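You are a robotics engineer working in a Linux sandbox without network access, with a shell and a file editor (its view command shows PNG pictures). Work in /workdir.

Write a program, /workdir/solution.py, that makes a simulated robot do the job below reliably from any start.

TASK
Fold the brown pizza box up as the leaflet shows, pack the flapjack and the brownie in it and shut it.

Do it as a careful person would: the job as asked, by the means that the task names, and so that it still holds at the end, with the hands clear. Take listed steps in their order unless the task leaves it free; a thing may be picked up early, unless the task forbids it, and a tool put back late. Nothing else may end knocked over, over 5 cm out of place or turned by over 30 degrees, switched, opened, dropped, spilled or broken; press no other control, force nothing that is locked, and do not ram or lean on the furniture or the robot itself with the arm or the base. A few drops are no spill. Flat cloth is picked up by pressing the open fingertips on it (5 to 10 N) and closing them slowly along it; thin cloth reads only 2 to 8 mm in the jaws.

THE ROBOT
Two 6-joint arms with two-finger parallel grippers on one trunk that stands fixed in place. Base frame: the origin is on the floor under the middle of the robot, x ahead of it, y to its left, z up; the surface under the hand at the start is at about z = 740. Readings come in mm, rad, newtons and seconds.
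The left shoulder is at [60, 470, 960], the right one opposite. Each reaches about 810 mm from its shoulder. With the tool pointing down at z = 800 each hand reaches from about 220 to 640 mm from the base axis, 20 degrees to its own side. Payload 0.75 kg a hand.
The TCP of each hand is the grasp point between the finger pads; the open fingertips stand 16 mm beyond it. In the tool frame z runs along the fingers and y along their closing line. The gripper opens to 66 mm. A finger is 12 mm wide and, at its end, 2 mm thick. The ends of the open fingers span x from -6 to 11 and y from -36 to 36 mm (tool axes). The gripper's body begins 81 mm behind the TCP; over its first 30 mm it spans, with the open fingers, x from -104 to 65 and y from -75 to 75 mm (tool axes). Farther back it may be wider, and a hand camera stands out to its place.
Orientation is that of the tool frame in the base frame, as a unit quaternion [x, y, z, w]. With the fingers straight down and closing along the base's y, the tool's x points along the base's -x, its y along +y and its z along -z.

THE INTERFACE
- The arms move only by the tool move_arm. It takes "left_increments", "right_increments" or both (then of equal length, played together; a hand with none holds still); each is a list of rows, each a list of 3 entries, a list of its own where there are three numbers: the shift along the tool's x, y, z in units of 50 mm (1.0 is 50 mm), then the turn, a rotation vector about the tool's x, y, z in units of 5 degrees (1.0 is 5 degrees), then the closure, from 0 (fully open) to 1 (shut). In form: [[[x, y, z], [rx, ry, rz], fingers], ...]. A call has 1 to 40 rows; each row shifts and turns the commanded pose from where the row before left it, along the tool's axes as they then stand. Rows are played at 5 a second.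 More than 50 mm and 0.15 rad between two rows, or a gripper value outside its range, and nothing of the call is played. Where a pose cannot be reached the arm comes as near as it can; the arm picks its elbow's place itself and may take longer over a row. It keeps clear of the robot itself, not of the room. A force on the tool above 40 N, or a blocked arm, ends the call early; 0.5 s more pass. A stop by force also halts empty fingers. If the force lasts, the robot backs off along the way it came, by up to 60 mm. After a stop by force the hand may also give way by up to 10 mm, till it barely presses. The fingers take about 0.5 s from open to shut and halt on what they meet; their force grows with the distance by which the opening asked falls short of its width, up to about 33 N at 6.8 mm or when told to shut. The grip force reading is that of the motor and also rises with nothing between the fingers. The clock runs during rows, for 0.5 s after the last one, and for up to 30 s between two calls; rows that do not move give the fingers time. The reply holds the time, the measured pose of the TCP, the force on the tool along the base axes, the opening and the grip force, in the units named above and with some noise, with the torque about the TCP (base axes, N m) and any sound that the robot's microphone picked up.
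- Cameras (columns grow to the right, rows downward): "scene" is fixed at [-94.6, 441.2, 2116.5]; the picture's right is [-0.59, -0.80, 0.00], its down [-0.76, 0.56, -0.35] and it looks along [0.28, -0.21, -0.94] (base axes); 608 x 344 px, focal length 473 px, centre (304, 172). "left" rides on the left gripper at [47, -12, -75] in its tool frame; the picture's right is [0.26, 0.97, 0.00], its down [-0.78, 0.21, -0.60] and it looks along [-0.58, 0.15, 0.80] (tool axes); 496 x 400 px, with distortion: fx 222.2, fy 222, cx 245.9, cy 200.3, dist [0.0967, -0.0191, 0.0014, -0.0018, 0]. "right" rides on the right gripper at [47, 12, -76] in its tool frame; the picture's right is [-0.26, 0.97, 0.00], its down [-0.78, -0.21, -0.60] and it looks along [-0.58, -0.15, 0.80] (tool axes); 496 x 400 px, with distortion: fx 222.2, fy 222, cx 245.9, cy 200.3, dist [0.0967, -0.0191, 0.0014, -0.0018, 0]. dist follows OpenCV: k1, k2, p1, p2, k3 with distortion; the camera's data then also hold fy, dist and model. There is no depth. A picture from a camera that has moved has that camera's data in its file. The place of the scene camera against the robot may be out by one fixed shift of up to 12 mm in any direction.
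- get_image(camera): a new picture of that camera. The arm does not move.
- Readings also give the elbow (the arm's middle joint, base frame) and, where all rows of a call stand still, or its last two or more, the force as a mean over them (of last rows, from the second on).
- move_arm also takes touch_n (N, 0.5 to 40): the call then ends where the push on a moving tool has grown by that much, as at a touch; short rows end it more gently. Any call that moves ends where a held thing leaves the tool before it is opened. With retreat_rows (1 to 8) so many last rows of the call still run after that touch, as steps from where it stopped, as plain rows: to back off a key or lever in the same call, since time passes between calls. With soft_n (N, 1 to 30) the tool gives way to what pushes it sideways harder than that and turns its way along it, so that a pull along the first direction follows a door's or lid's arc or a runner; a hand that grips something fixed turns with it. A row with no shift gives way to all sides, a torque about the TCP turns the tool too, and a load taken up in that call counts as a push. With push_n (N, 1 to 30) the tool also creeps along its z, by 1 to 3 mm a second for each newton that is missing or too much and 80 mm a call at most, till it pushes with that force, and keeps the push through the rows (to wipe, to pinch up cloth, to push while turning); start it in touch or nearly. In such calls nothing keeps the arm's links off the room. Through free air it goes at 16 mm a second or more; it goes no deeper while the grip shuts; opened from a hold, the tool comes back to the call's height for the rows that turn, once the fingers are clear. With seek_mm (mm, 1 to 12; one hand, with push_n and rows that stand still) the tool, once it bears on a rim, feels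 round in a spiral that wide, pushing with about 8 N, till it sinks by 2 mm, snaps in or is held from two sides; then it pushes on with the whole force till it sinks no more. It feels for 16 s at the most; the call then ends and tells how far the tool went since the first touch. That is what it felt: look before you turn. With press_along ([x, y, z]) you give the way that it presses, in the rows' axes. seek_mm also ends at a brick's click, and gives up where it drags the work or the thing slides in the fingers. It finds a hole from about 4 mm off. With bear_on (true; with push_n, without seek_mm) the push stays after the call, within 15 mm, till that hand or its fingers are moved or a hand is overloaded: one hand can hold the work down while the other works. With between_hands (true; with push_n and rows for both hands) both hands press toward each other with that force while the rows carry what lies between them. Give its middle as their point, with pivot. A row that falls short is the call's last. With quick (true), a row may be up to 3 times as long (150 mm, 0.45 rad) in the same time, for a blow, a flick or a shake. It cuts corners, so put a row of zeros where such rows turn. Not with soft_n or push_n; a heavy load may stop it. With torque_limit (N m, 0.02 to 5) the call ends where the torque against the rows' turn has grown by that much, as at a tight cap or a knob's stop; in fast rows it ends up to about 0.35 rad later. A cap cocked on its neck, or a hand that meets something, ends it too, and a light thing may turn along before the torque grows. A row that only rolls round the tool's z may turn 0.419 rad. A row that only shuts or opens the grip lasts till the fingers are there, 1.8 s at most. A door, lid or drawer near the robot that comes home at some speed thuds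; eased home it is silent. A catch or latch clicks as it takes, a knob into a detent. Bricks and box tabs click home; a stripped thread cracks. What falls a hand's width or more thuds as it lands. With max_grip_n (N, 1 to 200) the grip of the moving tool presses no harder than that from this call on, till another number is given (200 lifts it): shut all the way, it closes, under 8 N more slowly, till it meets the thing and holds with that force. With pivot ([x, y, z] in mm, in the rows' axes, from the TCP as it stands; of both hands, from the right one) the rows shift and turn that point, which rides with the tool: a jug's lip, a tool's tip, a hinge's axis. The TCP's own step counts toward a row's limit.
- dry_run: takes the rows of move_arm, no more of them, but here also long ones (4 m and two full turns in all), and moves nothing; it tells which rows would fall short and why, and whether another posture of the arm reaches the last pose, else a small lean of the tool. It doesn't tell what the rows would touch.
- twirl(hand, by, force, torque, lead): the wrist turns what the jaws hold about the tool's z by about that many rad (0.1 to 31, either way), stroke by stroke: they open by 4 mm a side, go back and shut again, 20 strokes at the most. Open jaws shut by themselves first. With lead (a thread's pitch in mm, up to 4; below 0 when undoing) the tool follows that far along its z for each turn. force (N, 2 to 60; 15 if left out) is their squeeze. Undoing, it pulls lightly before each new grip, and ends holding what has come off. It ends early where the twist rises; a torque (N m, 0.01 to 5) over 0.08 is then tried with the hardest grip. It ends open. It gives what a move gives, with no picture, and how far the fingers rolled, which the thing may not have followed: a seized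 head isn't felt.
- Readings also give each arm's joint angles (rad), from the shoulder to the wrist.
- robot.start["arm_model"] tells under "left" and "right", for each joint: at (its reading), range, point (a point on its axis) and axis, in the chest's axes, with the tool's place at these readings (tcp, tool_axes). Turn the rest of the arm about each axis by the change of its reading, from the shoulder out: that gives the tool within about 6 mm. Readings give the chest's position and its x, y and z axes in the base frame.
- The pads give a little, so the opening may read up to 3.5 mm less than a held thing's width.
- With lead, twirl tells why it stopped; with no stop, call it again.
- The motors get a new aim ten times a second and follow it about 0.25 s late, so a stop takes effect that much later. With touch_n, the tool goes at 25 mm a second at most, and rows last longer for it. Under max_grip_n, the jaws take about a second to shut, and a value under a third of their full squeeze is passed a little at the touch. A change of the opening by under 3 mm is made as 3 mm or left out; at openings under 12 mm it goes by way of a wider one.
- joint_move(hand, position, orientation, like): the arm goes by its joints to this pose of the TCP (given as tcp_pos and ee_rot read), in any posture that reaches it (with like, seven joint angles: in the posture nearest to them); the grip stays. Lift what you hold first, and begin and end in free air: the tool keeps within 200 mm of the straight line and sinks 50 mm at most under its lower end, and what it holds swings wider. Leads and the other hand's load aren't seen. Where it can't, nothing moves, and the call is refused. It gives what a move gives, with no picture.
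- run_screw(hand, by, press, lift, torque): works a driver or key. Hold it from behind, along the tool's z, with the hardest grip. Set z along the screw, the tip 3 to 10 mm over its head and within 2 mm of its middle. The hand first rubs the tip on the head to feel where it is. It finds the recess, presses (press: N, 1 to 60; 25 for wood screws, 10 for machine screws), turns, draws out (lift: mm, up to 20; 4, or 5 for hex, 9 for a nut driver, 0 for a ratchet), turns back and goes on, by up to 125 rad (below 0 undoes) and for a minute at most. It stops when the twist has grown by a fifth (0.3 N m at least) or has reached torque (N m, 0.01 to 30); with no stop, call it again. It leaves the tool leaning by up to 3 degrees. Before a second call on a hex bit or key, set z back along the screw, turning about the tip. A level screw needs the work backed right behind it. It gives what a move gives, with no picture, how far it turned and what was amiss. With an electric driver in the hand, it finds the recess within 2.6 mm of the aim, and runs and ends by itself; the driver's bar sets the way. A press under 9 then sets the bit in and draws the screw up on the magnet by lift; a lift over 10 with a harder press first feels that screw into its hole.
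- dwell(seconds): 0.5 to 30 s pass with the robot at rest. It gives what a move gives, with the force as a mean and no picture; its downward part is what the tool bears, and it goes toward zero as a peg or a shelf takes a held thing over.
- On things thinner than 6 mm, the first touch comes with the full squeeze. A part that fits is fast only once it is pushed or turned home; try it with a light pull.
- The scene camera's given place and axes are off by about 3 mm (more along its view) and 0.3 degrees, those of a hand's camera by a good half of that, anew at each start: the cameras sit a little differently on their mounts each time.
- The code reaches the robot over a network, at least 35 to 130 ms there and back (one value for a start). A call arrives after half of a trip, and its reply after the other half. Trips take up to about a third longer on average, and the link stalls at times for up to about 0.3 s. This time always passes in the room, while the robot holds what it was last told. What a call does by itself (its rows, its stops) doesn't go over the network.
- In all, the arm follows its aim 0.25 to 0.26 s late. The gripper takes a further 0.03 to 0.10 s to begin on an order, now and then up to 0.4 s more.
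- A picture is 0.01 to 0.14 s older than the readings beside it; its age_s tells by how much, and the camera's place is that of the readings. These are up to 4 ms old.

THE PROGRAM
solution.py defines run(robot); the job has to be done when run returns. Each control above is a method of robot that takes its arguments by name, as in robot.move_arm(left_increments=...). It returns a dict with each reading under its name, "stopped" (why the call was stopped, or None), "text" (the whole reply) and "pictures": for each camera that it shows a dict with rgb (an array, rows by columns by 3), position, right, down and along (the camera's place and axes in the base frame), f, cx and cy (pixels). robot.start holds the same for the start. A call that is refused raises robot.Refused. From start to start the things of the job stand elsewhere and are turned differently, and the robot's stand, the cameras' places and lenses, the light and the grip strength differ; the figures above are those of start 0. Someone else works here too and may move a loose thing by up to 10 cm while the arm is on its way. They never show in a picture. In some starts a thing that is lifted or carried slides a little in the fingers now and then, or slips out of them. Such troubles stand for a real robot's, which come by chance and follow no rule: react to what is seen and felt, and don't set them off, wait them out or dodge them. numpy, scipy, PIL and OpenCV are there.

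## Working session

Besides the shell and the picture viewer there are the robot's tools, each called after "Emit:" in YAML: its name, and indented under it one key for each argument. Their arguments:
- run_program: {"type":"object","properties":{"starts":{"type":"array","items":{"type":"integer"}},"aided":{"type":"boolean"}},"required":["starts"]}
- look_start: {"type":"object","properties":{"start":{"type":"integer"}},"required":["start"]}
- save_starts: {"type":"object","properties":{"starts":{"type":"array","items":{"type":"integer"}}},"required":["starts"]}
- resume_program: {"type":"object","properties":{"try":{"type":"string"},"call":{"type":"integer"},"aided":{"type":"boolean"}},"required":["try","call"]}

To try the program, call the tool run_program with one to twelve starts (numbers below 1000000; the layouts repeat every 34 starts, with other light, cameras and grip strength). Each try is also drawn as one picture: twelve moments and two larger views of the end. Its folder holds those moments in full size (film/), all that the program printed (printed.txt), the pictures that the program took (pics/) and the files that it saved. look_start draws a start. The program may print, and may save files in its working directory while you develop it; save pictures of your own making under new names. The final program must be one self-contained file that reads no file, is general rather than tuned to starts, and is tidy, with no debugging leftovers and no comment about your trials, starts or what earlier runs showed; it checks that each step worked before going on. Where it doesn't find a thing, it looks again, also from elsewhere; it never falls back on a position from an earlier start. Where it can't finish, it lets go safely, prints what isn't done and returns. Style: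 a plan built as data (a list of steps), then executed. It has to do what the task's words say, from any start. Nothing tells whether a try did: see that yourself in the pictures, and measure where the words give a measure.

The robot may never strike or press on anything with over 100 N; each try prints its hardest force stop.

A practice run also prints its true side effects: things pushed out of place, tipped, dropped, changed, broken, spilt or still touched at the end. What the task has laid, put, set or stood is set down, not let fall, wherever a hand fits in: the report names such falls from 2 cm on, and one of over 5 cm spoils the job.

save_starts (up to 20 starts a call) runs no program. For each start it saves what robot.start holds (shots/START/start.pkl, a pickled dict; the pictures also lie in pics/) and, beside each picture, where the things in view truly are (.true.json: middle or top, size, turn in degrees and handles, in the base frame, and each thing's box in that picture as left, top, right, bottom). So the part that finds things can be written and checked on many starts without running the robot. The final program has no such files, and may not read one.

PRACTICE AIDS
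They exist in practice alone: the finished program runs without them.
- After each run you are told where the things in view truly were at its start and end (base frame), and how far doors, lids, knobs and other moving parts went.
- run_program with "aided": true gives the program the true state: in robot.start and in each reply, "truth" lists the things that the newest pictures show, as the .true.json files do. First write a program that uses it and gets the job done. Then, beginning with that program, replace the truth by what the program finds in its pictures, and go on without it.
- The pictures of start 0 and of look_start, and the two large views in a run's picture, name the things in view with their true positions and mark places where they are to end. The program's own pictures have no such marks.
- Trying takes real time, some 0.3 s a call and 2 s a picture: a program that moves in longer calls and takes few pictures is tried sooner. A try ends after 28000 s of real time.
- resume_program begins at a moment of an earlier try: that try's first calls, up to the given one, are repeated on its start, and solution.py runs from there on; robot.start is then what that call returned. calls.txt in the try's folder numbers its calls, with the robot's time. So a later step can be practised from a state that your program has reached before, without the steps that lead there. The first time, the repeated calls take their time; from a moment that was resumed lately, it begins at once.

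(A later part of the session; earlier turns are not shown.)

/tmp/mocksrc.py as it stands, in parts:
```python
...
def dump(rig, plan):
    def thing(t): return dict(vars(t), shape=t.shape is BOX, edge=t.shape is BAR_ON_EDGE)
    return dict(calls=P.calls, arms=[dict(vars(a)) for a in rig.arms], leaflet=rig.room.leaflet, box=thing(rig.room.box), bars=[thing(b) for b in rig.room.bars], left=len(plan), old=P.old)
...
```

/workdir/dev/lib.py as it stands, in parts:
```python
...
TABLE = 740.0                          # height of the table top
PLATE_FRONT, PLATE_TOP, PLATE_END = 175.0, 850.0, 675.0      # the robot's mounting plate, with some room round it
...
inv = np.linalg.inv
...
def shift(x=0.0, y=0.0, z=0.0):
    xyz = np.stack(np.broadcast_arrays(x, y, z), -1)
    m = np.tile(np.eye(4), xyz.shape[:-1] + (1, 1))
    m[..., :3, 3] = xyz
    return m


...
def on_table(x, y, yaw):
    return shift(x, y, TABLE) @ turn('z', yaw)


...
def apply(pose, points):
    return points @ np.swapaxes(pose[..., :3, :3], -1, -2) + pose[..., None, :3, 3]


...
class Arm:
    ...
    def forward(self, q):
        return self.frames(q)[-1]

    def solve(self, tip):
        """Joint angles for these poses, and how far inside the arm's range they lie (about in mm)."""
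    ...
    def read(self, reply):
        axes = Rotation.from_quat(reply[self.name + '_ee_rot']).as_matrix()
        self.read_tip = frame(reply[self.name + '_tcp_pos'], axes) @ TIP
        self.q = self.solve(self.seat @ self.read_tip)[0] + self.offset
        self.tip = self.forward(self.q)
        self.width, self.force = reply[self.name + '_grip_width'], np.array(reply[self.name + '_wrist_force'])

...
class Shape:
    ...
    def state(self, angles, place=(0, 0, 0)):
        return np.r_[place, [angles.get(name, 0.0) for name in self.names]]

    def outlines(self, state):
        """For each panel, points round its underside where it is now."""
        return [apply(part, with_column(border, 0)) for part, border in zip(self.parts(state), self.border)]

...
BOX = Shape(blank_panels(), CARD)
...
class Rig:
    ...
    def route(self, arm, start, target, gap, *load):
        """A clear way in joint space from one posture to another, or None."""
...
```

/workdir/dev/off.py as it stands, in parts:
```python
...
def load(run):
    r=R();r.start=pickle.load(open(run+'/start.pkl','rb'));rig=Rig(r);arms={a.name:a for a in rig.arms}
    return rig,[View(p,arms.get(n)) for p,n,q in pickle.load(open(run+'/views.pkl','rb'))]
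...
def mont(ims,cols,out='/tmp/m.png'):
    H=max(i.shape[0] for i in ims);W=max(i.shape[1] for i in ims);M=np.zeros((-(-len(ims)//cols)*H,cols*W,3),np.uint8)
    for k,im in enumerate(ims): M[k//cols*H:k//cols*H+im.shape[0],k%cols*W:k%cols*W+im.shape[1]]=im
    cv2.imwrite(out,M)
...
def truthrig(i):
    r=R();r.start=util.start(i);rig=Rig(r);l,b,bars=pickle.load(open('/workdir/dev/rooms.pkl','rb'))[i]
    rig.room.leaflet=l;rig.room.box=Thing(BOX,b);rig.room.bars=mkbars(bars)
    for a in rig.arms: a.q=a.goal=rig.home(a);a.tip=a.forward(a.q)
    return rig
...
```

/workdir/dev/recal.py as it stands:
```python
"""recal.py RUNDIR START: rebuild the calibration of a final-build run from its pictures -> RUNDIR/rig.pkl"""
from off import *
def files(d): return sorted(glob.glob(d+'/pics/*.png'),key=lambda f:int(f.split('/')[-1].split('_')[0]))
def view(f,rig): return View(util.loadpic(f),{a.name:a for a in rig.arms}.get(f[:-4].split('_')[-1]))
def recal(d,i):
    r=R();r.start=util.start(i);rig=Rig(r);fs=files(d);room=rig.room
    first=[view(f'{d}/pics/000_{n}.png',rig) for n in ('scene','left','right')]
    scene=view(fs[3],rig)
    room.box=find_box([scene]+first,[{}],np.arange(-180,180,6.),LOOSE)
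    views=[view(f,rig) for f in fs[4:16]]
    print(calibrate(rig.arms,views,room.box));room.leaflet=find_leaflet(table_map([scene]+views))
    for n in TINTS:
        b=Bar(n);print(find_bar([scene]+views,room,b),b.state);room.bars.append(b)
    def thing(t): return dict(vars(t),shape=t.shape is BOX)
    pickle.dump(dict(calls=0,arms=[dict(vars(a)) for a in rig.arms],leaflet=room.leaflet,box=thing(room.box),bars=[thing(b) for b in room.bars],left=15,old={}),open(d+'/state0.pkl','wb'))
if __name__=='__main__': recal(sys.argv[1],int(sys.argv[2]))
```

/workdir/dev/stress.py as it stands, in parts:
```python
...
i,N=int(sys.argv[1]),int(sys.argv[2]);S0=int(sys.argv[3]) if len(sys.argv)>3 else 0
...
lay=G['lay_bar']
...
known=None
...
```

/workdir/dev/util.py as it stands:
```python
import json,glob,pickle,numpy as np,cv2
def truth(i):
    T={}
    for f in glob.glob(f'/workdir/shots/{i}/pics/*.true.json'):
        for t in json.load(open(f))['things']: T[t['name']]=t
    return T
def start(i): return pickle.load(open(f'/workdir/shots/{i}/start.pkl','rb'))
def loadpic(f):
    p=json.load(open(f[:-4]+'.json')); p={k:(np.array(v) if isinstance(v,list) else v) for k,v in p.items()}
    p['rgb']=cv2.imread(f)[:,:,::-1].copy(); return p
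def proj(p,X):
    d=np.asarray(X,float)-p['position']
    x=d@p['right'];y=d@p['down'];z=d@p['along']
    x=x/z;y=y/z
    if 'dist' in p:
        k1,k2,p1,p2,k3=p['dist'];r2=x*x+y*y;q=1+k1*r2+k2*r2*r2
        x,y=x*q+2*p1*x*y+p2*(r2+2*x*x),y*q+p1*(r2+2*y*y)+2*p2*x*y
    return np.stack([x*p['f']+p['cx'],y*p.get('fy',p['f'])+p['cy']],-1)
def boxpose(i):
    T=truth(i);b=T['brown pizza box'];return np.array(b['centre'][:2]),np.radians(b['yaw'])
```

```bash
cd /workdir && cat py; cat dev/b.sh; cat dev/mock_extra.py 2>/dev/null; sed -n 1,140p src/g_steps.py
```

```text
#!/bin/bash
cd /workdir; PYTHONPATH=/workdir/dev:$PYTHONPATH exec python3 "$@"
#!/bin/bash
# build lib.py (for offline tests) and solution.py (with optional experiment tail)
cd /workdir; cat src/[a-z]_*.py > dev/lib.py; cat dev/lib.py $@ > solution.py
def seek_bar(rig,bar): bar.lost=False
def find_bar(views,room,bar): bar.lost=False


# ---------------------------------------------------------------- the steps

SIDES = {'right': 1, 'left': -1}
FRONT = ('front wall', 'wall top', 'inner wall')
FRONT_EARS = ('right front ear', 'left front ear')
WALLS = ('right wall', 'left wall')
LID = ('back wall', 'lid', 'flap', 'right wing', 'left wing')
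SPRING_BACK = .585                     # a crease that is held for SETTING seconds keeps this share of its angle
SETTING = 7
HOVER = 100.0
EDGE_PUSH = 17.0
TILTS = (15, 28, 40)                   # of fingers that press on card; leaning farther, they slide


def leaning(lean, side, flip):
    """Fingers down, leaning toward x and toward y; the jaws close along x."""
    return turn('y', -lean) @ turn('x', side) @ pointing(0, 0, 90 * flip)


def rear_tip(hand, gap):
    """The lowest corner of the rear finger of a leaning hand, in the hand's own frame."""
    return shift(-5 * np.sign(round(hand[2, 0], 1)), -np.sign(hand[0, 1]) * gap / 2)


def on_arc(angle, radius, height=0.0):
    """x and z of a point on a panel that is folded up by the angle, in the frame of its crease."""
    return -radius * cos(angle), height + radius * sin(angle)


def push(angle, inward, onward):
    """A force on a panel that is folded up by the angle: toward its crease, and round it."""
    return inward * cos(angle) + onward * sin(angle), 0, onward * cos(angle) - inward * sin(angle)


def within(pose, **beats):
    return {beat: [way.within(pose) for way in ways] for beat, ways in beats.items()}


def pressing(spots):
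    """Roles that hold the box down with shut fingers on one of the spots."""
    for spot, azimuth, tilt, roll in itertools.product(spots, range(0, 360, 45), TILTS, range(0, 360, 90)):
        above, near, on = (shift(*spot, z) @ pointing(azimuth, tilt, roll) for z in (HOVER, CARD + 9, CARD))
        yield Role({'hold': [Way(above, 0), Way(near, 0), Way(on, 0, -3 * UP, pace=3), Way(on, 0, -12 * UP, rest=2)],
                    'let go': [Way(on, 0, -6 * UP), Way(near, 0, pace=5), Way(above, 0)]}, cost=(tilt / 25) ** 2)


def pinch(angles, panel, side, u, v, tilt, flip):
    """The hand astride an upright panel at a point of the blank; a tilt above zero points it toward the lid."""
    part = shift(z=-TABLE) @ BOX.parts(BOX.state(angles))[BOX.names.index(panel)]
    hand = turn('z', 90 + side * (90 - tilt)) @ turn('y', 90) @ turn('z', 90 * flip)
    return part @ shift(side * u, v, CARD / 2) @ hand


def standing_walls(angles):
    return [(wall, side) for wall, side in zip(WALLS, SIDES.values()) if angles[wall] > 70]


def wall_grips(angles, places, tilts):
    """Poses astride the side walls that stand."""
    for (wall, side), v, tilt, flip in itertools.product(standing_walls(angles), places, tilts, (1, -1)):
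        yield pinch(angles, wall, side, 86.5 + 32 + abs(tilt) / 8, v, tilt, flip)


def taking(pose, gap=44):
    return [Way(shift(z=65) @ pose, gap), Way(pose, gap, rest=1), Way(pose, 0, rest=3)]


def leaving(pose, gap=30):
    return [Way(pose, gap, rest=2), Way(shift(z=65) @ pose, gap)]


def check_pinch(hand):
    if not 1 < hand.arm.width < 6:
        raise Trouble(f'the {hand.arm.name} hand has no card in it')


class Step:
    title = ''
    order = ()                         # of the beats of all its parts
    touched = ()                       # the panels that the leading hand may touch
    course = [{}]                      # angles that the box goes through; the last are the result
    mishaps = []                       # angles that it may be left with instead
    supports = np.zeros((0, 2))        # points in the box's frame that need the table under them
    focus = (0, 0)                     # the point from above which the result shows
    relies_on = ()                     # earlier steps that are done again first, if they have come undone

    def parts(self, angles):
        """The roles for the leading hand; then for each part of the other hand its roles, what they touch,
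        and through how many stages of the course they stay, if not through all."""
        raise NotImplementedError

    def situation(self, angles):
        """What the roles depend on, as far as it can come to differ from what was planned."""
        return None

    def make_ready(self, rig, later):
        """Do one thing that has to come first, and tell whether there was any."""
        return False

    def perform(self, rig, *hands):
        raise NotImplementedError

    def done(self, rig):
        raise NotImplementedError


class Crease(Step):
    """Lift a flat panel by its edge, and bend it so far over that it springs back to the angle wanted."""
    order = ('hold', 'touch', 'push', 'flick', 'reach', 'bend', 'back', 'let go')

    def __init__(self, panel, length, angle, least, carried=()):
        self.title, self.panel, self.length = f'fold up the {panel}', panel, length
        self.angle, self.least, self.peak, self.reached = angle, least, angle / SPRING_BACK, None
        self.touched, self.crease, self.slips, self.bends = (panel, *carried), BOX.panels[panel].crease, 0, 0
        self.course = [{panel: a} for a in (60, 120, self.peak)] + [{panel: angle} | dict.fromkeys(carried, -30)]
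        self.mishaps = [{panel: a} | dict.fromkeys(carried, 0) for a in (0, 20, 40, 65)]
        self.supports = apply(self.crease, np.array([[-length - 10, 0, 0], [100, 0, 0]]))[:, :2]
        self.focus = self.supports[1]

    def situation(self, angles):
        return (self.slips, self.bends) if self.slips or self.bends else None

    def parts(self, angles):
        spots = apply(self.crease, grid([90, 115, 140], [0], [0]))[:, :2]
        return [(self.lifting(angles.get(self.panel, 0), side, flip) for side in (-35, -25, -15, 15, 25, 35)
                 for flip in (1, -1)), (pressing(spots), ())]

    def lifting(self, start, side, flip):
        hand, edge, radius = leaning(9, side, flip), self.length, self.length - 12

        def at(x, z, gap=OPEN, **more):
            return Way(shift(x, 0, z) @ hand @ inv(rear_tip(hand, gap)), gap, **more)

        def on_face(angle, force, gap=22, **more):
            x, z = on_arc(angle - atan(CARD / 2, radius), radius, CARD / 2)
            return at(x, z, gap, load=push(angle, 0, force), **more)

        def under_edge(angle):
```

```bash
cd /workdir && ./py dev/recal.py runs/103_start159 159 && cat > /tmp/v1.py <<'E'
from recal import *
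d='runs/103_start159'
ims=[]
for n in (533,536,538,540,543,545,557,560,564,566,575,577,579,582,585):
    f=glob.glob(f'{d}/pics/{n}_*.png')[0]
    im=cv2.imread(f); im=cv2.resize(im,(397,320) if 'scene' not in f else (397,225))
    cv2.putText(im,str(n),(5,20),0,.7,(0,255,255),2); ims.append(im)
mont(ims,4)
E
./py /tmp/v1.py
```

```text
True
True [432.1 -46.7  66.7   0. ]
True [570.8 -41.3 -11.4   0. ]
```

View /tmp/m.png

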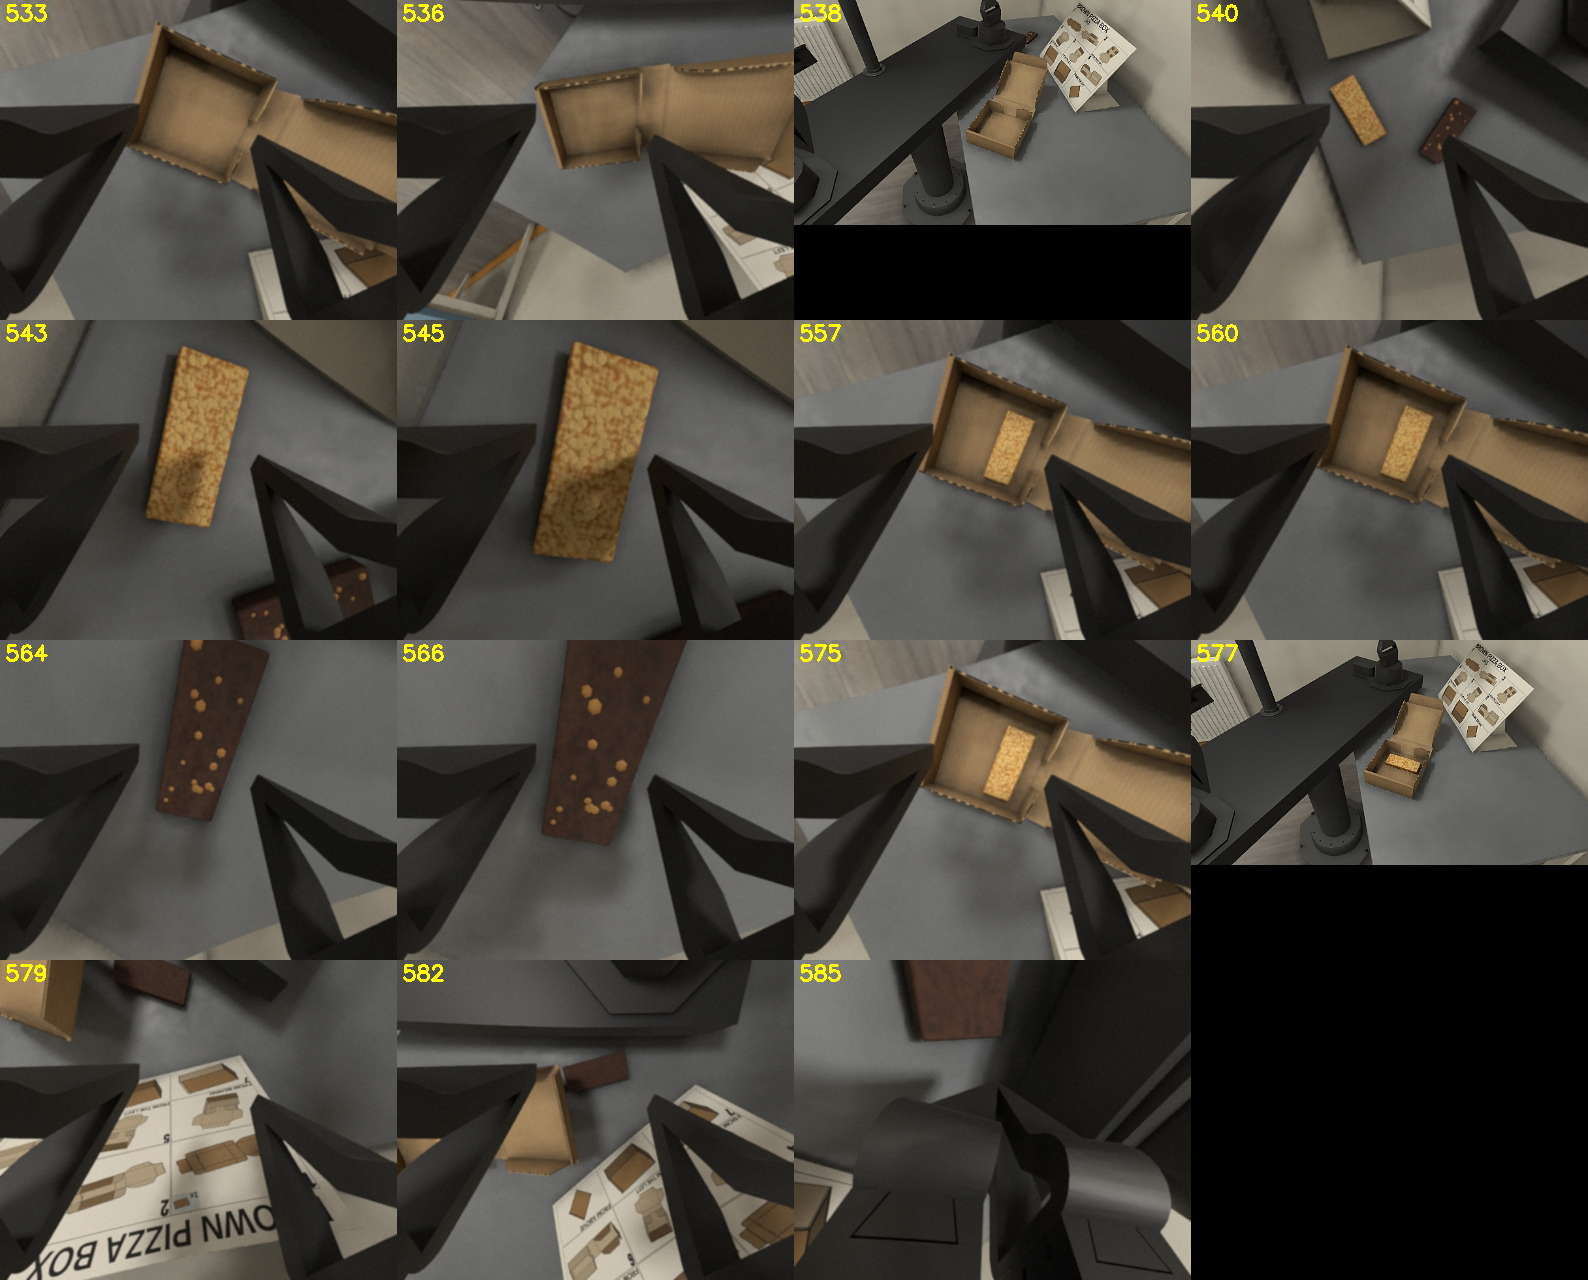

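```bash
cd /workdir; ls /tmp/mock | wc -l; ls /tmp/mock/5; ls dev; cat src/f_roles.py
```

```text
34
log.txt
state0.pkl
state1.pkl
state10.pkl
state11.pkl
state12.pkl
state13.pkl
state14.pkl
state15.pkl
state2.pkl
state3.pkl
state4.pkl
state5.pkl
state6.pkl
state7.pkl
state8.pkl
state9.pkl
arm.py
b.sh
base.py
dbgpark.py
e_flick.py
ends.py
exp.py
flatfit.py
flick2.py
flicks.py
go.py
kin.py
lg.sh
lib.py
mk.sh
mock.py
mock_extra.py
mockall.sh
mont.py
off.py
ops0.py
reachtest.py
recal.py
rooms.pkl
sm.sh
solution_079.py
solution_083.py
solution_099.py
solution_103.py
st.py
stress.py
stressall.sh
sub.py
swerve.py
tail.py
util.py


# ---------------------------------------------------------------- sharing a step out between the hands

ENOUGH = 25.0                          # room to spare beyond this counts no more
UP = np.array([0, 0, 1.])


@dataclass
class Role:
    """One manner in which a hand can do its part of a step: named beats, each a list of waypoints."""
    beats: dict                        # in the box's frame
    cost: float = 0
    pick: tuple = ()                   # poses in the base frame by which the hand first takes a bar


class Part:
    """All roles for one part of a step in which the hand keeps clear of the box."""

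    def __init__(self, roles, course, touched):
        roles = list(roles)
        ways = [list(itertools.chain(*role.beats.values())) for role in roles]
        poses = np.array([[way.pose for way in row] for row in ways])
        loads = np.array([[way.load for way in row] for row in ways], float)
        beats = [beat for beat, own in roles[0].beats.items() for _ in own]
        self.keys = [0]                # the waypoints at which it is checked that nothing is in the way
        for k in range(1, len(beats)):
            if beats[k] not in beats[k + 1:] or norm(to_vector(inv(poses[0, self.keys[-1]]) @ poses[0, k])) > 30:
                self.keys.append(k)
        self.beats = [beats[k] for k in self.keys]
        self.presses = (loads[0, self.keys, 2] < 0) & (poses[0, self.keys, 2, 3] < 15)
        balls = placed(poses[:, self.keys], np.array([hand_balls(ways[0][k].gap) for k in self.keys]))
        room = np.minimum(apart(balls, raised_balls(course, touched)).min((1, 2)) + (6 if touched else -3),
                          (balls @ [0, 0, 1, -1])[..., UPPER_HAND].min((1, 2)))
        poses[..., :3, 3] += loads / STIFFNESS
        fit = room > 0
        self.roles = list(itertools.compress(roles, fit))
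        self.poses, self.loads, self.balls = poses[fit], loads[fit], balls[fit]
        self.room, self.costs = np.minimum(2 * room[fit], ENOUGH), np.array([role.cost for role in self.roles])

    def fitness(self, arm, room, pose):
        """For each role, its key postures and how much the arm has to spare in it with the box at that pose."""
        poses = pose @ self.poses
        q, slack = arm.solve(poses)
        supported = room.support(apply(pose, self.balls[:, self.presses, 0, :3])).min(1, initial=np.inf) - 12
        levers = poses[..., :3, 3] - arm.shoulder
        swerve = GIVE[0] * abs(np.cross(levers, self.loads @ pose[:3, :3].T)[..., 2]).max(1) / 1000
        strength = 1 / (1 + (swerve / MOST_GIVE) ** 8)         # an arm is weak across the way that it reaches
        spare = np.min([slack.min(1), self.room, supported], 0)
        spare = np.minimum(spare, 4 + (spare - 4) * strength)
        spare[abs(np.diff(q, axis=1)).max((1, 2)) > 120] = -1
        able = spare > 0
        if able.any():
            near = room.clearance(placed(pose, self.balls[able].reshape(-1, 4))).reshape(able.sum(), -1)
            spare[able] = np.minimum(spare[able], near.min(1))
        return q[:, self.keys], spare

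    def moments(self, other, order):
        """Pairs of own and other keys: the one hand moves while the other stands where it last stopped."""
        own, theirs = ([order.index(beat) for beat in part.beats] for part in (self, other))
        return ([(i, np.searchsorted(theirs, t) - 1) for i, t in enumerate(own) if theirs[0] < t < theirs[-1]]
                + [(np.searchsorted(own, t) - 1, j) for j, t in enumerate(theirs) if own[0] < t < own[-1]])


@dataclass
class Cast:
    """Which arm takes the leading role, and the roles of the other arm."""
    spare: float
    arm: Arm
    roles: list


class Casting:
    """Finds the best cast of a step for any place of the box."""

    def __init__(self, rig, step, angles, now=True):
        self.rig = rig
        leading, *helping = step.parts(angles)
        course = [angles | change for change in step.course]
        self.lead = Part(leading, course, step.touched)
        self.helps = [Part(roles, course[:min(stages, default=None)], touched) for roles, touched, *stages in helping]
        self.moments = [self.lead.moments(part, step.order) for part in self.helps]
        self.between = [np.min([[apart(part.balls[:, j], balls[i]).min(1) for balls in self.lead.balls]
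                                for i, j in moments], 0) - 10 for part, moments in zip(self.helps, self.moments)]
        low = self.lead.balls.reshape(-1, 4)
        self.floor = np.vstack([low[low[:, 2] - low[:, 3] < BAR.thickness + 4], floor_balls(course)])
        self.raised = thinned(raised_balls(course), 16)
        picks = np.array([role.pick * now for role in self.lead.roles]).reshape(len(self.lead.roles), -1, 4, 4)
        self.picking = placed(picks, hand_balls(OPEN)).reshape(len(picks), -1, 4)
        room = rig.room.clearance(self.picking).min(1, initial=ENOUGH)
        self.reach = {arm: np.minimum(arm.solve(picks)[1].min(1, initial=ENOUGH), room) for arm in rig.arms}

    def best(self, place):
        pose, room, best = on_table(*place), self.rig.room, Cast(0, None, [])
        for arm in self.rig.arms:
            q, spare = self.lead.fitness(arm, room, pose)
            spare = np.minimum(spare, self.reach[arm]) - self.lead.costs
            if spare.max() <= best.spare:
                continue
            helps = [part.fitness(self.rig.other(arm), room, pose) for part in self.helps]
            for k in np.argsort(-spare)[:8]:
                if spare[k] <= best.spare:
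                    break
                chosen = [self.partner(n, arm, k, q[k], *fit, best.spare) for n, fit in enumerate(helps)]
                picking = 2 * apart(self.picking[k], placed(pose, self.raised)).min(initial=ENOUGH)
                total = min([spare[k], picking] + [score for score, _ in chosen])
                if total > best.spare:
                    best = Cast(total, arm, [self.lead.roles[k]] + [role for _, role in chosen])
        return best

    def partner(self, n, arm, k, lead_q, q, spare, least):
        """The role for a helping part that goes best with the leading role k, and its score."""
        part, other, best = self.helps[n], self.rig.other(arm), (least, None)
        own, theirs = np.array(self.moments[n]).T
        bound = np.minimum(spare, self.between[n][k]) - part.costs
        tries = [j for j in np.argsort(-bound)[:12] if bound[j] > least]
        if tries:
            lead = arm.balls(lead_q[own], OPEN)
            for j, balls in zip(tries, other.balls(q[tries][:, theirs], 0)):
                if bound[j] > best[0]:
                    near = min(min(apart(a[ARM], b).min(), apart(b[ARM], a).min()) for a, b in zip(lead, balls))
                    best = max(best, (min(bound[j], near - 15), part.roles[j]), key=lambda pair: pair[0])
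        return best


def raised_balls(course, without=()):
    """Balls along the panels that stand up at some time, in the box's frame."""
    balls = np.vstack([BOX.balls(BOX.state(angles), without) for angles in course]) - [0, 0, TABLE, 0]
    return np.vstack([balls[balls[:, 2] > 12], [0, 0, -1e3, 0]])


def floor_balls(course):
    """Balls along the panels that come as low as a bar's top at some time, in the box's frame."""
    balls = np.vstack([BOX.balls(BOX.state(angles)) for angles in course]) - [0, 0, TABLE, 0]
    return balls[balls[:, 2] < BAR.thickness + 8]


class Hand:
    """An arm at work in a role."""

    def __init__(self, rig, arm, role):
        self.rig, self.arm, self.role = rig, arm, role
        self.frame = rig.room.box.pose

    def come(self, beat, look=True):
        """Go to where the beat begins and take a fresh look at the box from there."""
        box, first = self.rig.room.box, self.role.beats[beat][0]
        self.rig.travel_to(self.arm, box.pose @ first.pose, first.gap)
        if look:
            self.rig.confirm(self.arm, box)
        self.frame = box.pose

    def play(self, beat, braced_by=None):
        self.follow(self.role.beats[beat], braced_by)

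    def follow(self, ways, braced_by=None):
        """A hand that holds the box meanwhile leans against the push."""
        aims = {hand.arm: [] for hand in (self, braced_by) if hand}
        for way in ways:
            own = self.arm.aims([way.within(self.frame)])
            aims[self.arm] += own
            if braced_by:
                holder, against = braced_by.arm, -.7 * self.arm.load[:2]
                aims[holder] += holder.brace(np.r_[against / max(1, norm(against) / 12), holder.load[2]], len(own))
        self.rig.play(aims)

    @property
    def lag(self):
        """From where the fingers were meant to be to where they are, in the box's axes."""
        return self.frame[:3, :3].T @ (self.arm.tip - self.arm.forward(self.arm.goal))[:3, 3]

    def feel(self, beat, direction, braced_by=None):
        """Play a beat that ends against something, and shift the role to where that was met."""
        self.play(beat, braced_by)
        off = self.lag @ direction
        self.frame = self.frame @ shift(*off * direction)
        return off

    def hold_down(self, force, look=True):
        """Press on the box till the arm's own reading shows about that force."""
        self.come('hold', look)
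        self.feel('hold', UP)
        way = self.role.beats['hold'][-1]
        for _ in range(3):
            missing = force - self.arm.force[2]
            if abs(missing) > 2:
                way = replace(way, load=way.load - .7 * missing * UP, rest=2)
                self.follow([way])
```

```bash
cd /workdir && cat dev/stress.py; cat dev/stressall.sh; cat dev/mockall.sh; sed -n 1,210p src/b_arm.py
```

```text
"""stress.py layout trials [first seed]: the planner on an ideal robot, with bars that are moved, slip and are nudged badly"""
import sys,os,types,time,pickle,util,io,contextlib,numpy as np
i,N=int(sys.argv[1]),int(sys.argv[2]);S0=int(sys.argv[3]) if len(sys.argv)>3 else 0
m=types.ModuleType('sol');sys.modules['sol']=m;G=m.__dict__;exec(open(os.environ.get('SRC','/workdir/dev/lib.py')).read(),G)
globals().update({k:v for k,v in G.items() if not k.startswith('__')})
np.set_printoptions(precision=0,suppress=True,linewidth=200)
class Mock:
    start=util.start(i);soft=False;Refused=KeyError
    def reply(s):
        r={'stopped':None,'text':''}
        for a in s.rig.arms:
            p=a.forward(a.goal)@inv(TIP)
            r.update({a.name+'_tcp_pos':p[:3,3],a.name+'_ee_rot':Rotation.from_matrix(p[:3,:3]).as_quat(),a.name+'_grip_width':(51 if s.soft else 1.8) if a.gap==0 else a.gap,a.name+'_wrist_force':[0,0,0],a.name+'_grasp_force':0})
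        return r
    def move_arm(s,max_grip_n=None,**kw):
        if max_grip_n: s.soft=max_grip_n<10
        return s.reply()
    def dwell(s,seconds): return s.reply()
LOG=[]
def log(*a): LOG.append(' '.join(map(str,a)))
def free(rig,bar,place): return G['bar_room'](rig,bar,on_table(*place))>3 and min(norm(np.r_[place[:2],750]-a.shoulder) for a in rig.arms)<760 and rig.room.clearance(placed(on_table(*place),BAR_BALLS)).min()>15
def confirm(rig,arm,thing):
    if thing.shape is BAR and thing.name==T['moved'] :
        T['n']-=1
        if T['n']==0:
            for _ in range(50):
                a=rnd.uniform(0,360);p=thing.state[:3]+np.r_[rnd.uniform(40,100)*np.array([cos(a),sin(a)]),rnd.uniform(-25,25)]
                if free(rig,thing,p): rig.room.put(thing,p);log('  moved',thing.name,p);raise Trouble('moved')
def seek_bar(rig,bar):
    rig.room.put(bar,bar.state[:3]+rnd.normal(size=3)*([5,5,6] if bar.cov[0,0]>100 else [1.5,1.5,1]));bar.lost=False;log('  seek',bar.name,bar.state[:3])
def inspect(rig,guesses,*a,**k):
    box=rig.room.box;box.expect_angles(guesses[0],1);box.expect_place(box.state[:3]+rnd.normal(size=3)*[3,3,1.2],1,1)
def find_bar(views,room,bar): bar.lost=False
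G.update(seek_bar=seek_bar,inspect=inspect,find_bar=find_bar);Rig.confirm=confirm;Rig.look_over=lambda *a,**k:None
for cls in (Crease,Ear,RaiseFront,RollFront,RaiseLid,Shut):
    cls.perform=lambda s,rig,*h:setattr(s,'ok',True);cls.done=lambda s,rig:getattr(s,'ok',False)
def wrapf(owner,name,after):
    f=getattr(owner,name) if owner else G[name]
    def g(*a,**k): r=f(*a,**k);after(r,*a);return r
    setattr(owner,name,g) if owner else G.__setitem__(name,g)
wrapf(None,'park',lambda r,rig,bar,*a:log('  park' if r else '  cannot',bar.name,bar.state[:3],bar.handed_on,'ONCARD %s'%place_of(inv(rig.room.box.pose)@bar.pose) if r and bar.height else ''))
wrapf(None,'nudge',lambda r,rig,bar,c:r and log('  nudge',bar.name,bar.state[:3],'TOP'*(len(c)>10)))
wrapf(Slide,'along',lambda r,s,rig,path:log('  slide',rig.room.box.state[:3]))
lay=G['lay_bar']
def lay_bar(rig,arm,bar,grip,target,height):
    T['slip']-=1
    if T['slip']==0:
        path=rig.route(arm,arm.goal,arm.solve(shift(z=height)@target@grip)[0],0,bar,grip)
        if path is not None:
            q=path[rnd.integers(len(path))];p=place_of(arm.forward(q)@inv(grip))
            if G['bar_room'](rig,bar,on_table(*p))>0:
                rig.play({arm:[arm.aim(q)]});M.soft=False;arm.width=0;log('  slip',p);raise Trouble('slip')
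            log('  (slip would land on something)',p)
    lay(rig,arm,bar,grip,target,height)
G['lay_bar']=lay_bar
known=None
for seed in range(S0,S0+N):
    rnd=np.random.default_rng([i,seed]);T=dict(moved=rnd.choice(['flapjack','brownie','brownie']),n=rnd.choice([1,1,1,2,3,4,6]),slip=rnd.choice([0,0,1,2,3,4]))
    if os.environ.get('CALM'): T.update(n=-1,slip=-1)
    M=Mock();rig=M.rig=Rig(M);l,b,places=pickle.load(open('/workdir/dev/rooms.pkl','rb'))[i];LOG.clear();t=time.time()
    for a in rig.arms: a.q=a.goal=rig.home(a);a.tip=a.forward(a.q);a.sync()
    rig.room.leaflet=l;rig.room.box=Thing(BOX,b);rig.room.bars=[Bar(n) for n in TINTS]
    for bar,p in zip(rig.room.bars,places): rig.room.put(bar,p+rnd.normal(size=3)*[4,4,1])
    plan=make_plan(*rig.room.bars);steps=list(plan);st=Stations(rig);out=io.StringIO();res='done'
    cache=f'/tmp/known{i}.pkl'
    if known is None and os.path.exists(cache): known=pickle.load(open(cache,'rb'))
    if known: st.known={(s,None):k for s,k in zip(steps,known)}
    else:
        st.choose(plan,0);known=[st.known[s,None] for s in steps];pickle.dump(known,open(cache,'wb'))
    try:
        with contextlib.redirect_stdout(out):
            while plan: log('==',plan[0].title);carry_out(rig,st,plan);plan.pop(0)
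    except Trouble as e: res='FAIL '+str(e)
    L='\n'.join(LOG);os.makedirs('/tmp/stress',exist_ok=True);open(f'/tmp/stress/{i}_{seed}.txt','w').write(L+'\n'+out.getvalue())
    tr=[x.split(': ')[-1] for x in out.getvalue().splitlines() if not x.endswith(('moved','slip'))]
    print(i,seed,res,f'{time.time()-t:.0f}s',*(f'{k[0]}{L.count("  "+k+" ")}' for k in('slide','park','nudge')),f'c{L.count("TOP")}',len(tr),set(tr) or '',flush=True)
#!/bin/bash
# stressall.sh trials seed0 layouts...
cd /workdir; N=$1; S=$2; shift; shift; cp dev/lib.py /tmp/stresslib.py; : > /tmp/stress.txt
printf '%s\n' "$@" | SRC=/tmp/stresslib.py OMP_NUM_THREADS=1 OPENBLAS_NUM_THREADS=1 xargs -P2 -n1 sh -c "./py dev/stress.py \$0 $N $S >> /tmp/stress.txt 2>&1"
#!/bin/bash
# mockall.sh layouts... : two at a time, results in /tmp/mockall.txt
cd /workdir; : > /tmp/mockall.txt
printf '%s\n' "$@" | OMP_NUM_THREADS=1 OPENBLAS_NUM_THREADS=1 xargs -P2 -n1 sh -c './py dev/mock.py $0 >> /tmp/mockall.txt 2>&1'


# ---------------------------------------------------------------- the arms

OPEN = 66.0
FULL_GRIP = 200
BAR_WIDTHS = 42.0, 57.0                # what the opening reads with a bar in the jaws
TIP = shift(5, 0, 16)                  # between the finger ends, from the TCP; all hand poses are of this point
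AXES = 'zyyzyz'
LIMITS = np.array([[-120, -95, 15, -168, 27, -168], [120, 70, 168, 168, 119, 168]])  # the wrist stays bent one way
REACH = 601.0                          # shoulder to wrist
STIFFNESS = 1.3                        # N for each mm that the fingers are off their aim, roughly
SAG = np.array([0, -.15, -.17, -.34, -.17, 0])        # degrees per N m of the arm's own weight
GIVE = np.array([.63, .26, .27, .57, .54, 2.9])       # degrees per N m of load
MOST_GIVE = 5.6                                       # with more, the arm counts as blocked
PLAY = np.array([.24, .04, .14, .19, .17, .34])       # degrees by which friction holds a joint back ...
PLAY_PER_WEIGHT = np.array([0, .09, .13, 0, 0, 0])    # ... and more per N m that it bears

# The hand as balls (x, y, z, radius). The fingers' y counts from their pads.
FINGER_BALLS = np.array([[0, 1, -6, 6], [-2, 3, -22, 10], [-5, 6, -45, 16], [-8, 10, -72, 22]], float)
FINGER_CORNERS = np.array([[6, -1, 1], [6, 4, 1], [-6, -1, 1], [19, 28, -55], [14, 45, -90], [-35, -1, -90],
                           [-35, 45, -90]], float)
BODY_BALLS = np.array([[x, y, -115, 27] for x in (-21, 3) for y in (-55, -19, 19, 55)]
                      + [[42, y, -107, 24] for y in (-10, 10)]
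                      + [[-62, 0, -142, 36], [-98, 0, -142, 36]]
                      + [[-8, 0, z, 38] for z in (-160, -195, -228)], float)
FOREARM_BALLS = np.array([[0, 0, z, 36] for z in range(0, 290, 40)], float)
UPPER_ARM_BALLS = 5


def hand_balls(gap):
    finger = FINGER_BALLS + [0, gap / 2, 0, 0]
    return np.vstack([finger, finger * [1, -1, 1, 1], BODY_BALLS])


UPPER_HAND = hand_balls(0)[:, 2] < -30
ARM = slice(len(UPPER_HAND), None)     # the balls of forearm and upper arm


def placed(pose, balls):
    centres = apply(pose, balls[..., :3])
    return np.concatenate([centres, np.broadcast_to(balls[..., 3:], centres.shape[:-1] + (1,))], -1)


def thinned(balls, cell):
    return balls[np.unique(np.round(balls[:, :3] / cell), axis=0, return_index=True)[1]]


def apart(a, b):
    """The gap between each of the balls a and the nearest of the balls b."""
    flat = a.reshape(-1, 4)
    gaps = [(cdist(some[:, :3], b[:, :3]) - b[:, 3]).min(1) for some in batches(flat, 2000)]
    return (np.concatenate(gaps) - flat[:, 3]).reshape(a.shape[:-1])


@dataclass
class Way:
    """A waypoint of one hand."""
    pose: np.ndarray
    gap: float = OPEN
    load: tuple = (0, 0, 0)            # the force that the fingers are to exert there
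    pace: float = 20                   # mm a row
    rest: int = 0                      # rows to stand still there

    def within(self, pose):
        return replace(self, pose=pose @ self.pose, load=pose[:3, :3] @ self.load)


class Arm:
    """Kinematics and compliance of one arm. Joint angles are true ones, and alike for both sides."""

    def __init__(self, name, start):
        self.name = name
        self.side = 1 if name == 'left' else -1
        model = start['arm_model'][name]
        point = np.array(model['point'])
        self.shoulder = point[1] + np.round(start['chest position'])
        upper = point[3] - point[1]
        self.upper, self.fore = norm(upper), norm(point[5] - point[3])
        self.bend = atan(norm(upper[:2]), upper[2]) - np.degrees(model['at'][1])
        self.hand = shift(z=norm(model['tcp'] - point[5])) @ TIP
        self.offset = np.zeros(6)      # true minus read joint angles
        self.seat = np.eye(4)          # takes the arm from where it should be mounted to where it is
        self.lean = np.zeros(6)        # the way that each joint last turned
        self.load = np.zeros(3)
        self.balks = []                # postures at which the robot would not go on
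        self.read(start)
        self.gap = OPEN if self.width > OPEN - 3 else self.width
        self.mount = inv(self.read_tip) @ camera_pose(start['pictures'][name])   # as the robot takes it to be
        self.camera = self.mount       # as it is found to be
        self.sync()

    def frames(self, q):
        """The frames of the six joints and of the fingertips."""
        links = [shift(), shift(self.upper * sin(self.bend), 0, self.upper * cos(self.bend)),
                 shift(z=self.fore), shift(), shift(), self.hand]
        frames = [self.seat @ shift(*self.shoulder)]
        for j, link in enumerate(links):
            joint = frames.pop() @ turn(AXES[j], q[..., j])
            frames += [joint, joint @ link]
        return frames

    def forward(self, q):
        return self.frames(q)[-1]

    def solve(self, tip):
        """Joint angles for these poses, and how far inside the arm's range they lie (about in mm)."""
        wrist = inv(self.seat) @ tip @ inv(self.hand)
        w = wrist[..., :3, 3] - self.shoulder
        out, far = norm(w[..., :2], axis=-1), norm(w, axis=-1)
        azimuth, rise = atan(w[..., 1], w[..., 0]), atan(w[..., 2], out)
        excess = self.upper ** 2 - self.fore ** 2
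        lift = 90 - self.bend - rise - acos((far ** 2 + excess) / (2 * self.upper * far))
        pitch = 90 - rise + acos((far ** 2 - excess) / (2 * self.fore * far))
        m = turn('y', -pitch) @ turn('z', -azimuth) @ wrist
        q = np.stack([azimuth, lift, pitch - lift, atan(m[..., 1, 2], m[..., 0, 2]),
                      acos(m[..., 2, 2]), atan(m[..., 2, 1], -m[..., 2, 0])], -1)
        return q, np.minimum(self.slack(q), np.minimum(REACH - far, out - 170))

    def slack(self, q):
        housing = np.maximum(88 - q[..., 4], 125 - np.abs(q[..., 5]))   # it meets the forearm
        balking = [norm(q - balk, axis=-1) / 4 - 4 for balk in self.balks]
        return 2 * np.min([np.minimum(q - LIMITS[0], LIMITS[1] - q).min(-1), housing, *balking], 0)

    def balls(self, q, gap):
        """The hand, then forearm and upper arm, as balls."""
        frames = self.frames(q)
        upper = np.array([[0, 0, z, 45] for z in np.linspace(0, self.upper, UPPER_ARM_BALLS)])
        return np.concatenate([placed(frames[-1], hand_balls(gap)), placed(frames[2], FOREARM_BALLS),
                               placed(frames[1], upper)], -2)

    def read(self, reply):
        axes = Rotation.from_quat(reply[self.name + '_ee_rot']).as_matrix()
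        self.read_tip = frame(reply[self.name + '_tcp_pos'], axes) @ TIP
        self.q = self.solve(self.seat @ self.read_tip)[0] + self.offset
        self.tip = self.forward(self.q)
        self.width, self.force = reply[self.name + '_grip_width'], np.array(reply[self.name + '_wrist_force'])

    @property
    def holds_bar(self):
        return self.gap == 0 and BAR_WIDTHS[0] < self.width < BAR_WIDTHS[1]

    def sync(self):
        """Take the place that the unloaded arm has got to as the one that it was sent to."""
        self.goal, self.load = self.q, np.zeros(3)
        self.sent = self.command(self.q, lean=self.lean)

    def command(self, q, load=(0, 0, 0), lean=0):
        """The TCP pose to ask for, so that the soft joints come to rest at q under that load."""
        frames = self.frames(q)
        at = np.array([f[:3, 3] for f in frames])
        axes = np.array([f[:3, 'xyz'.index(a)] for f, a in zip(frames, AXES)])

        def torque(point, force, joints):
            return (np.cross(point - at[:6], force) * axes).sum(1) * (np.arange(6) < joints) / 1000

        weight = (torque((at[1] + at[2]) / 2, [0, 0, -7.8], 2) + torque((at[2] + at[3]) / 2, [0, 0, -7.8], 4)
                  + torque(apply(frames[6], np.array([[-5, 0, -136]]))[0], [0, 0, -8.8], 6))
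        give = GIVE * torque(at[6], load, 6)
        give /= max(1, abs(give).max() / MOST_GIVE)
        ahead = SAG * weight + give + lean * (PLAY + PLAY_PER_WEIGHT * abs(weight))
        return inv(self.seat) @ self.forward(q - self.offset + ahead) @ inv(TIP)

    def aim(self, q):
        """The TCP pose and the opening to ask for, with q as the next goal."""
        self.lean = np.clip(self.lean + (q - self.goal) / .11, -1, 1)
        self.goal = q
        return self.command(q, self.load, self.lean), self.gap

    def aims(self, ways):
        """The aims that lead through the waypoints on straight lines."""
        aims = []
        for way in ways:
            poses = between(self.forward(self.goal), way.pose, way.pace, 6)
            loads = np.linspace(self.load, way.load, len(poses) + 1)[1:]
            self.gap = way.gap
            for pose, self.load in zip(poses, loads):
                q, slack = self.solve(pose)
                if slack < -10 or abs(q - self.goal).max() > 40:
                    raise Trouble(f'the {self.name} hand cannot reach')
                aims.append(self.aim(q))
            aims += aims[-1:] * way.rest
        return aims

    def brace(self, load, count):
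        """So many aims by which the hand stays where it is and comes to exert that force."""
        aims = []
        for self.load in np.linspace(self.load, load, count + 1)[1:]:
            aims.append(self.aim(self.goal))
        return aims

    def rows(self, pose, gap, count):
        """So many rows for move_arm that lead from the last aim to this one."""
        whole, rows = to_vector(inv(self.sent) @ pose), []
        for k in range(count):
            step = to_vector(inv(from_vector(whole * k / count)) @ from_vector(whole * (k + 1) / count))
            rows.append([(step[:3] / 50).tolist(), (step[3:] / 5).tolist(), float(1 - gap / OPEN)])
        self.sent = pose
        return rows

    def swing(self, a, b):
        """Joint angles on the straight way in joint space from just after a up to b."""
        tips = self.forward(np.linspace(a, b, 9))[:, :3, 3]
        count = max(norm(np.diff(tips, axis=0), axis=1).max() * 8 / 44, norm(b - a) / 8.5, 1)
        return np.linspace(a, b, int(np.ceil(count)) + 1)[1:]


def camera_pose(picture):
    return frame(picture['position'], Rotation.from_matrix(
        np.array([picture['right'], picture['down'], picture['along']]).T).as_matrix())
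```

```bash
cd /workdir && cat > dev/carry.py <<'E'
"""carry.py layout: what carried bars pass over, on an ideal robot; paths -> /tmp/carry/N.pkl"""
import sys,os
src=open('/workdir/dev/stress.py').read()
sys.argv=[sys.argv[0],sys.argv[1],'1'];os.environ['CALM']='1'
head,tail=src.split('known=None\n')
exec(head)
PATHS=[]
def lay_bar(rig,arm,bar,grip,target,height):
    path=rig.route(arm,arm.goal,arm.solve(shift(z=height)@target@grip)[0],0,bar,grip)
    if path is not None:
        thing=lambda t:dict(vars(t),shape=t.shape is BOX)
        PATHS.append(dict(poses=arm.forward(path)@inv(grip),box=rig.room.box.state.copy(),bar=bar.name,pack=height>60,leaflet=rig.room.leaflet,left=len(plan),
                          bars={b.name:b.state.copy() for b in rig.room.bars}))
    lay(rig,arm,bar,grip,target,height)
G['lay_bar']=lay_bar
exec('known=None\n'+tail.replace("st.known={(s,None):k","st.known={(s,None,0,0):k").replace("st.known[s,None]","st.known[s,None,0,0]"))
os.makedirs('/tmp/carry',exist_ok=True);pickle.dump(PATHS,open(f'/tmp/carry/{i}.pkl','wb'))
E
export OMP_NUM_THREADS=1 OPENBLAS_NUM_THREADS=1; (time ./py dev/carry.py 23) 2>&1 | tail -8
```

```text
23 0 done 36s s8 p3 n0 c0 0 

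real	0m36.122s
user	0m35.496s
sys	0m0.505s
```

```bash
cd /workdir && export OMP_NUM_THREADS=1 OPENBLAS_NUM_THREADS=1; seq 0 33 | xargs -P2 -n1 sh -c './py dev/carry.py $0 2>&1 | tail -1' > /tmp/carry.txt; cat /tmp/carry.txt | tr '\n' ';'
```

```text
Still running in the background as job /tmp/bash_jobs.1000/822297aa412c (pid 3255).
```

```bash
cd /workdir && cat > /tmp/cls.py <<'E'
from off import *
from collections import Counter
tot=Counter();n=Counter()
for f in sorted(glob.glob('/tmp/carry/*.pkl'),key=lambda f:int(f.split('/')[-1][:-4])):
    i=int(f.split('/')[-1][:-4]);rig=truthrig(i);line=[]
    for P in pickle.load(open(f,'rb')):
        c=Counter();outl=BOX.outlines(P['box']);ang=dict(zip(BOX.names,P['box'][3:]))
        for pose in P['poses']:
            p=pose[:3,3];u,v,_=apply(inv(on_table(*P['box'][:3])),p[None])[0]
            deep,along,_=apply(inv(P['leaflet']),p[None])[0]
            inside=[nm for nm,o in zip(BOX.names,outl) if cv2.pointPolygonTest(o[:,:2].astype(np.float32),tuple(map(float,p[:2])),False)>0]
            if p[0]<PLATE_FRONT and abs(p[1])<PLATE_END: k='plate'
            elif 0<deep<135 and abs(along)<210: k='leaflet'
            elif 'base' in inside: k='base' if ang['right wall']>60 else 'flatcard'
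            elif inside and ang['back wall']>10: k='lid'
            elif inside: k='flatcard'
            else: k='table'
            c[k]+=1
        kind='pack' if P['pack'] else 'park';n[kind]+=1
        for k,v in c.items(): tot[kind,k]+=v
        hi=(P['poses'][:,2,3]-TABLE).max()
        line.append(f"{kind}[{hi:.0f}] "+','.join(f'{k[:3]}{v}' for k,v in c.items()))
    print(i,' | '.join(line))
print(n,sorted(tot.items()))
E
sleep 100; cat /tmp/carry.txt | wc -l
```

```text
34
```

```bash
cd /workdir && grep -vc done /tmp/carry.txt; ./py /tmp/cls.py
```

```text
0
0 park[42] tab5 | park[422] tab38 | park[42] tab4 | park[177] tab25,fla3 | pack[418] tab16,lid7,bas4 | pack[198] tab27,bas9
1 park[426] tab28,fla16,lea4 | pack[419] tab21,lea4,lid1,bas5 | pack[194] tab9,bas8
2 park[42] tab6 | pack[195] tab10,bas4 | pack[203] tab11,bas6
3 pack[190] tab10,bas7 | pack[198] tab16,bas12
4 park[42] tab4 | park[423] tab29,fla12,lea6 | park[421] tab32,fla9,lea5 | pack[419] tab18,lea4,lid8,bas7 | pack[423] tab33,lea7,lid5,pla1,bas9
5 park[93] tab18 | park[42] tab8 | park[416] tab11,fla24 | pack[199] tab11,bas3 | pack[416] tab27,lid1,bas6
6 park[42] tab6 | pack[170] tab16,bas7 | pack[202] tab10,bas3
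7 park[431] tab36,fla10,lea5 | park[429] tab34,fla12,lea7 | pack[428] tab18,lea4,lid7,bas7 | pack[429] tab23,lea6,lid10,bas10
8 park[42] tab2 | park[423] tab26,fla12,lea5 | pack[423] tab17,lea3,lid7,bas7 | park[42] tab4 | pack[193] tab8,bas7
9 park[426] tab34,lea7 | park[42] tab4 | park[461] tab34,lea8 | pack[424] tab27,lea11,bas4 | pack[427] tab30,lea7,bas4
10 park[43] tab5 | park[420] tab28,fla16,lea10 | park[428] tab38,fla14,lea9 | pack[420] tab18,lea6,lid8,bas6 | pack[421] tab24,lea6,lid3,bas9
11 park[42] tab3 | park[422] tab27,fla10,lea3 | park[421] tab32,fla16,lea2 | pack[420] tab17,lea2,lid8,bas7 | pack[422] tab18,lea3,lid7,bas10
12 park[44] tab9 | pack[201] tab9,bas6 | pack[128] tab13,bas6
13 park[423] tab30,fla13,lea3 | park[421] tab26,fla13,lea3 | pack[420] tab26,lea4,lid8,bas7 | pack[420] tab30,lea3,lid4,bas9
14 park[42] tab3 | park[417] tab17,fla17 | park[42] tab5 | park[419] tab16,fla17 | pack[418] tab29,lid1,bas7 | pack[419] tab21,lid8,bas6
15 park[42] tab6 | park[422] tab32,fla16,lea5 | pack[422] tab26,lea9,lid12,bas7 | pack[198] tab5,bas7
16 park[42] tab8 | park[59] tab10 | pack[199] tab3,bas7 | pack[198] tab8,bas4
17 park[43] tab7 | park[59] tab9,fla16 | pack[198] tab22,lid6,bas6 | pack[128] tab7,bas10
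18 park[43] tab5 | park[170] tab21,fla7 | park[43] tab7 | park[183] tab15,fla9 | pack[198] tab18,lid2,bas7 | pack[198] tab25,bas9
19 park[44] tab9 | park[42] tab7 | pack[175] tab14,bas5 | pack[200] tab10,bas3
20 park[50] tab10 | pack[174] tab12,bas8 | pack[128] tab22,bas9
21 park[426] tab28,fla13,lea3 | pack[419] tab18,lea2,lid8,bas7 | pack[198] tab9,bas4
22 park[43] tab7 | pack[198] tab13,bas4 | pack[120] tab6,bas3
23 park[421] tab33,fla13,lea6 | park[43] tab7 | park[420] tab30,fla11,lea5 | pack[420] tab18,lea3,lid8,bas7 | pack[420] tab18,lea4,lid8,bas9
24 park[98] tab10 | pack[197] tab9,bas3 | pack[197] tab7,bas6
25 park[42] tab5 | park[422] tab35,fla17,lea5 | park[423] tab29,fla11,lea3 | pack[422] tab17,lea4,lid9,bas7 | pack[420] tab18,lea3,lid8,bas9
26 park[69] tab12 | park[42] tab9 | pack[198] tab25,bas12 | pack[128] tab16,bas5
27 park[42] tab3 | park[424] tab31,fla13,lea5 | park[421] tab31,fla16,lea8 | pack[422] tab26,lea8,lid12,bas7 | pack[422] tab20,lea5,lid6,bas10
28 park[94] tab22 | park[416] tab16,fla21 | pack[198] tab11,bas4 | pack[186] tab21,bas7
29 park[42] tab7 | pack[189] tab12,bas7 | pack[195] tab9,bas4
30 park[42] tab7 | pack[186] tab9,bas5 | pack[200] tab9,bas3
31 park[421] tab33,fla10 | park[422] tab31,fla9 | pack[420] tab22,lid7,bas7 | pack[420] tab20,lid6,bas9
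32 park[423] tab27,fla13,lea10 | park[421] tab29,fla11,lea9 | pack[419] tab17,lea6,lid8,bas7 | pack[420] tab19,lea7,lid7,bas10
33 pack[171] tab13,bas9 | pack[200] tab18,bas5
Counter({'park': 69, 'pack': 68}) [(('pack', 'base'), 454), (('pack', 'leaflet'), 121), (('pack', 'lid'), 200), (('pack', 'plate'), 1), (('pack', 'table'), 1135), (('park', 'flatcard'), 420), (('park', 'leaflet'), 136), (('park', 'table'), 1215)]
```

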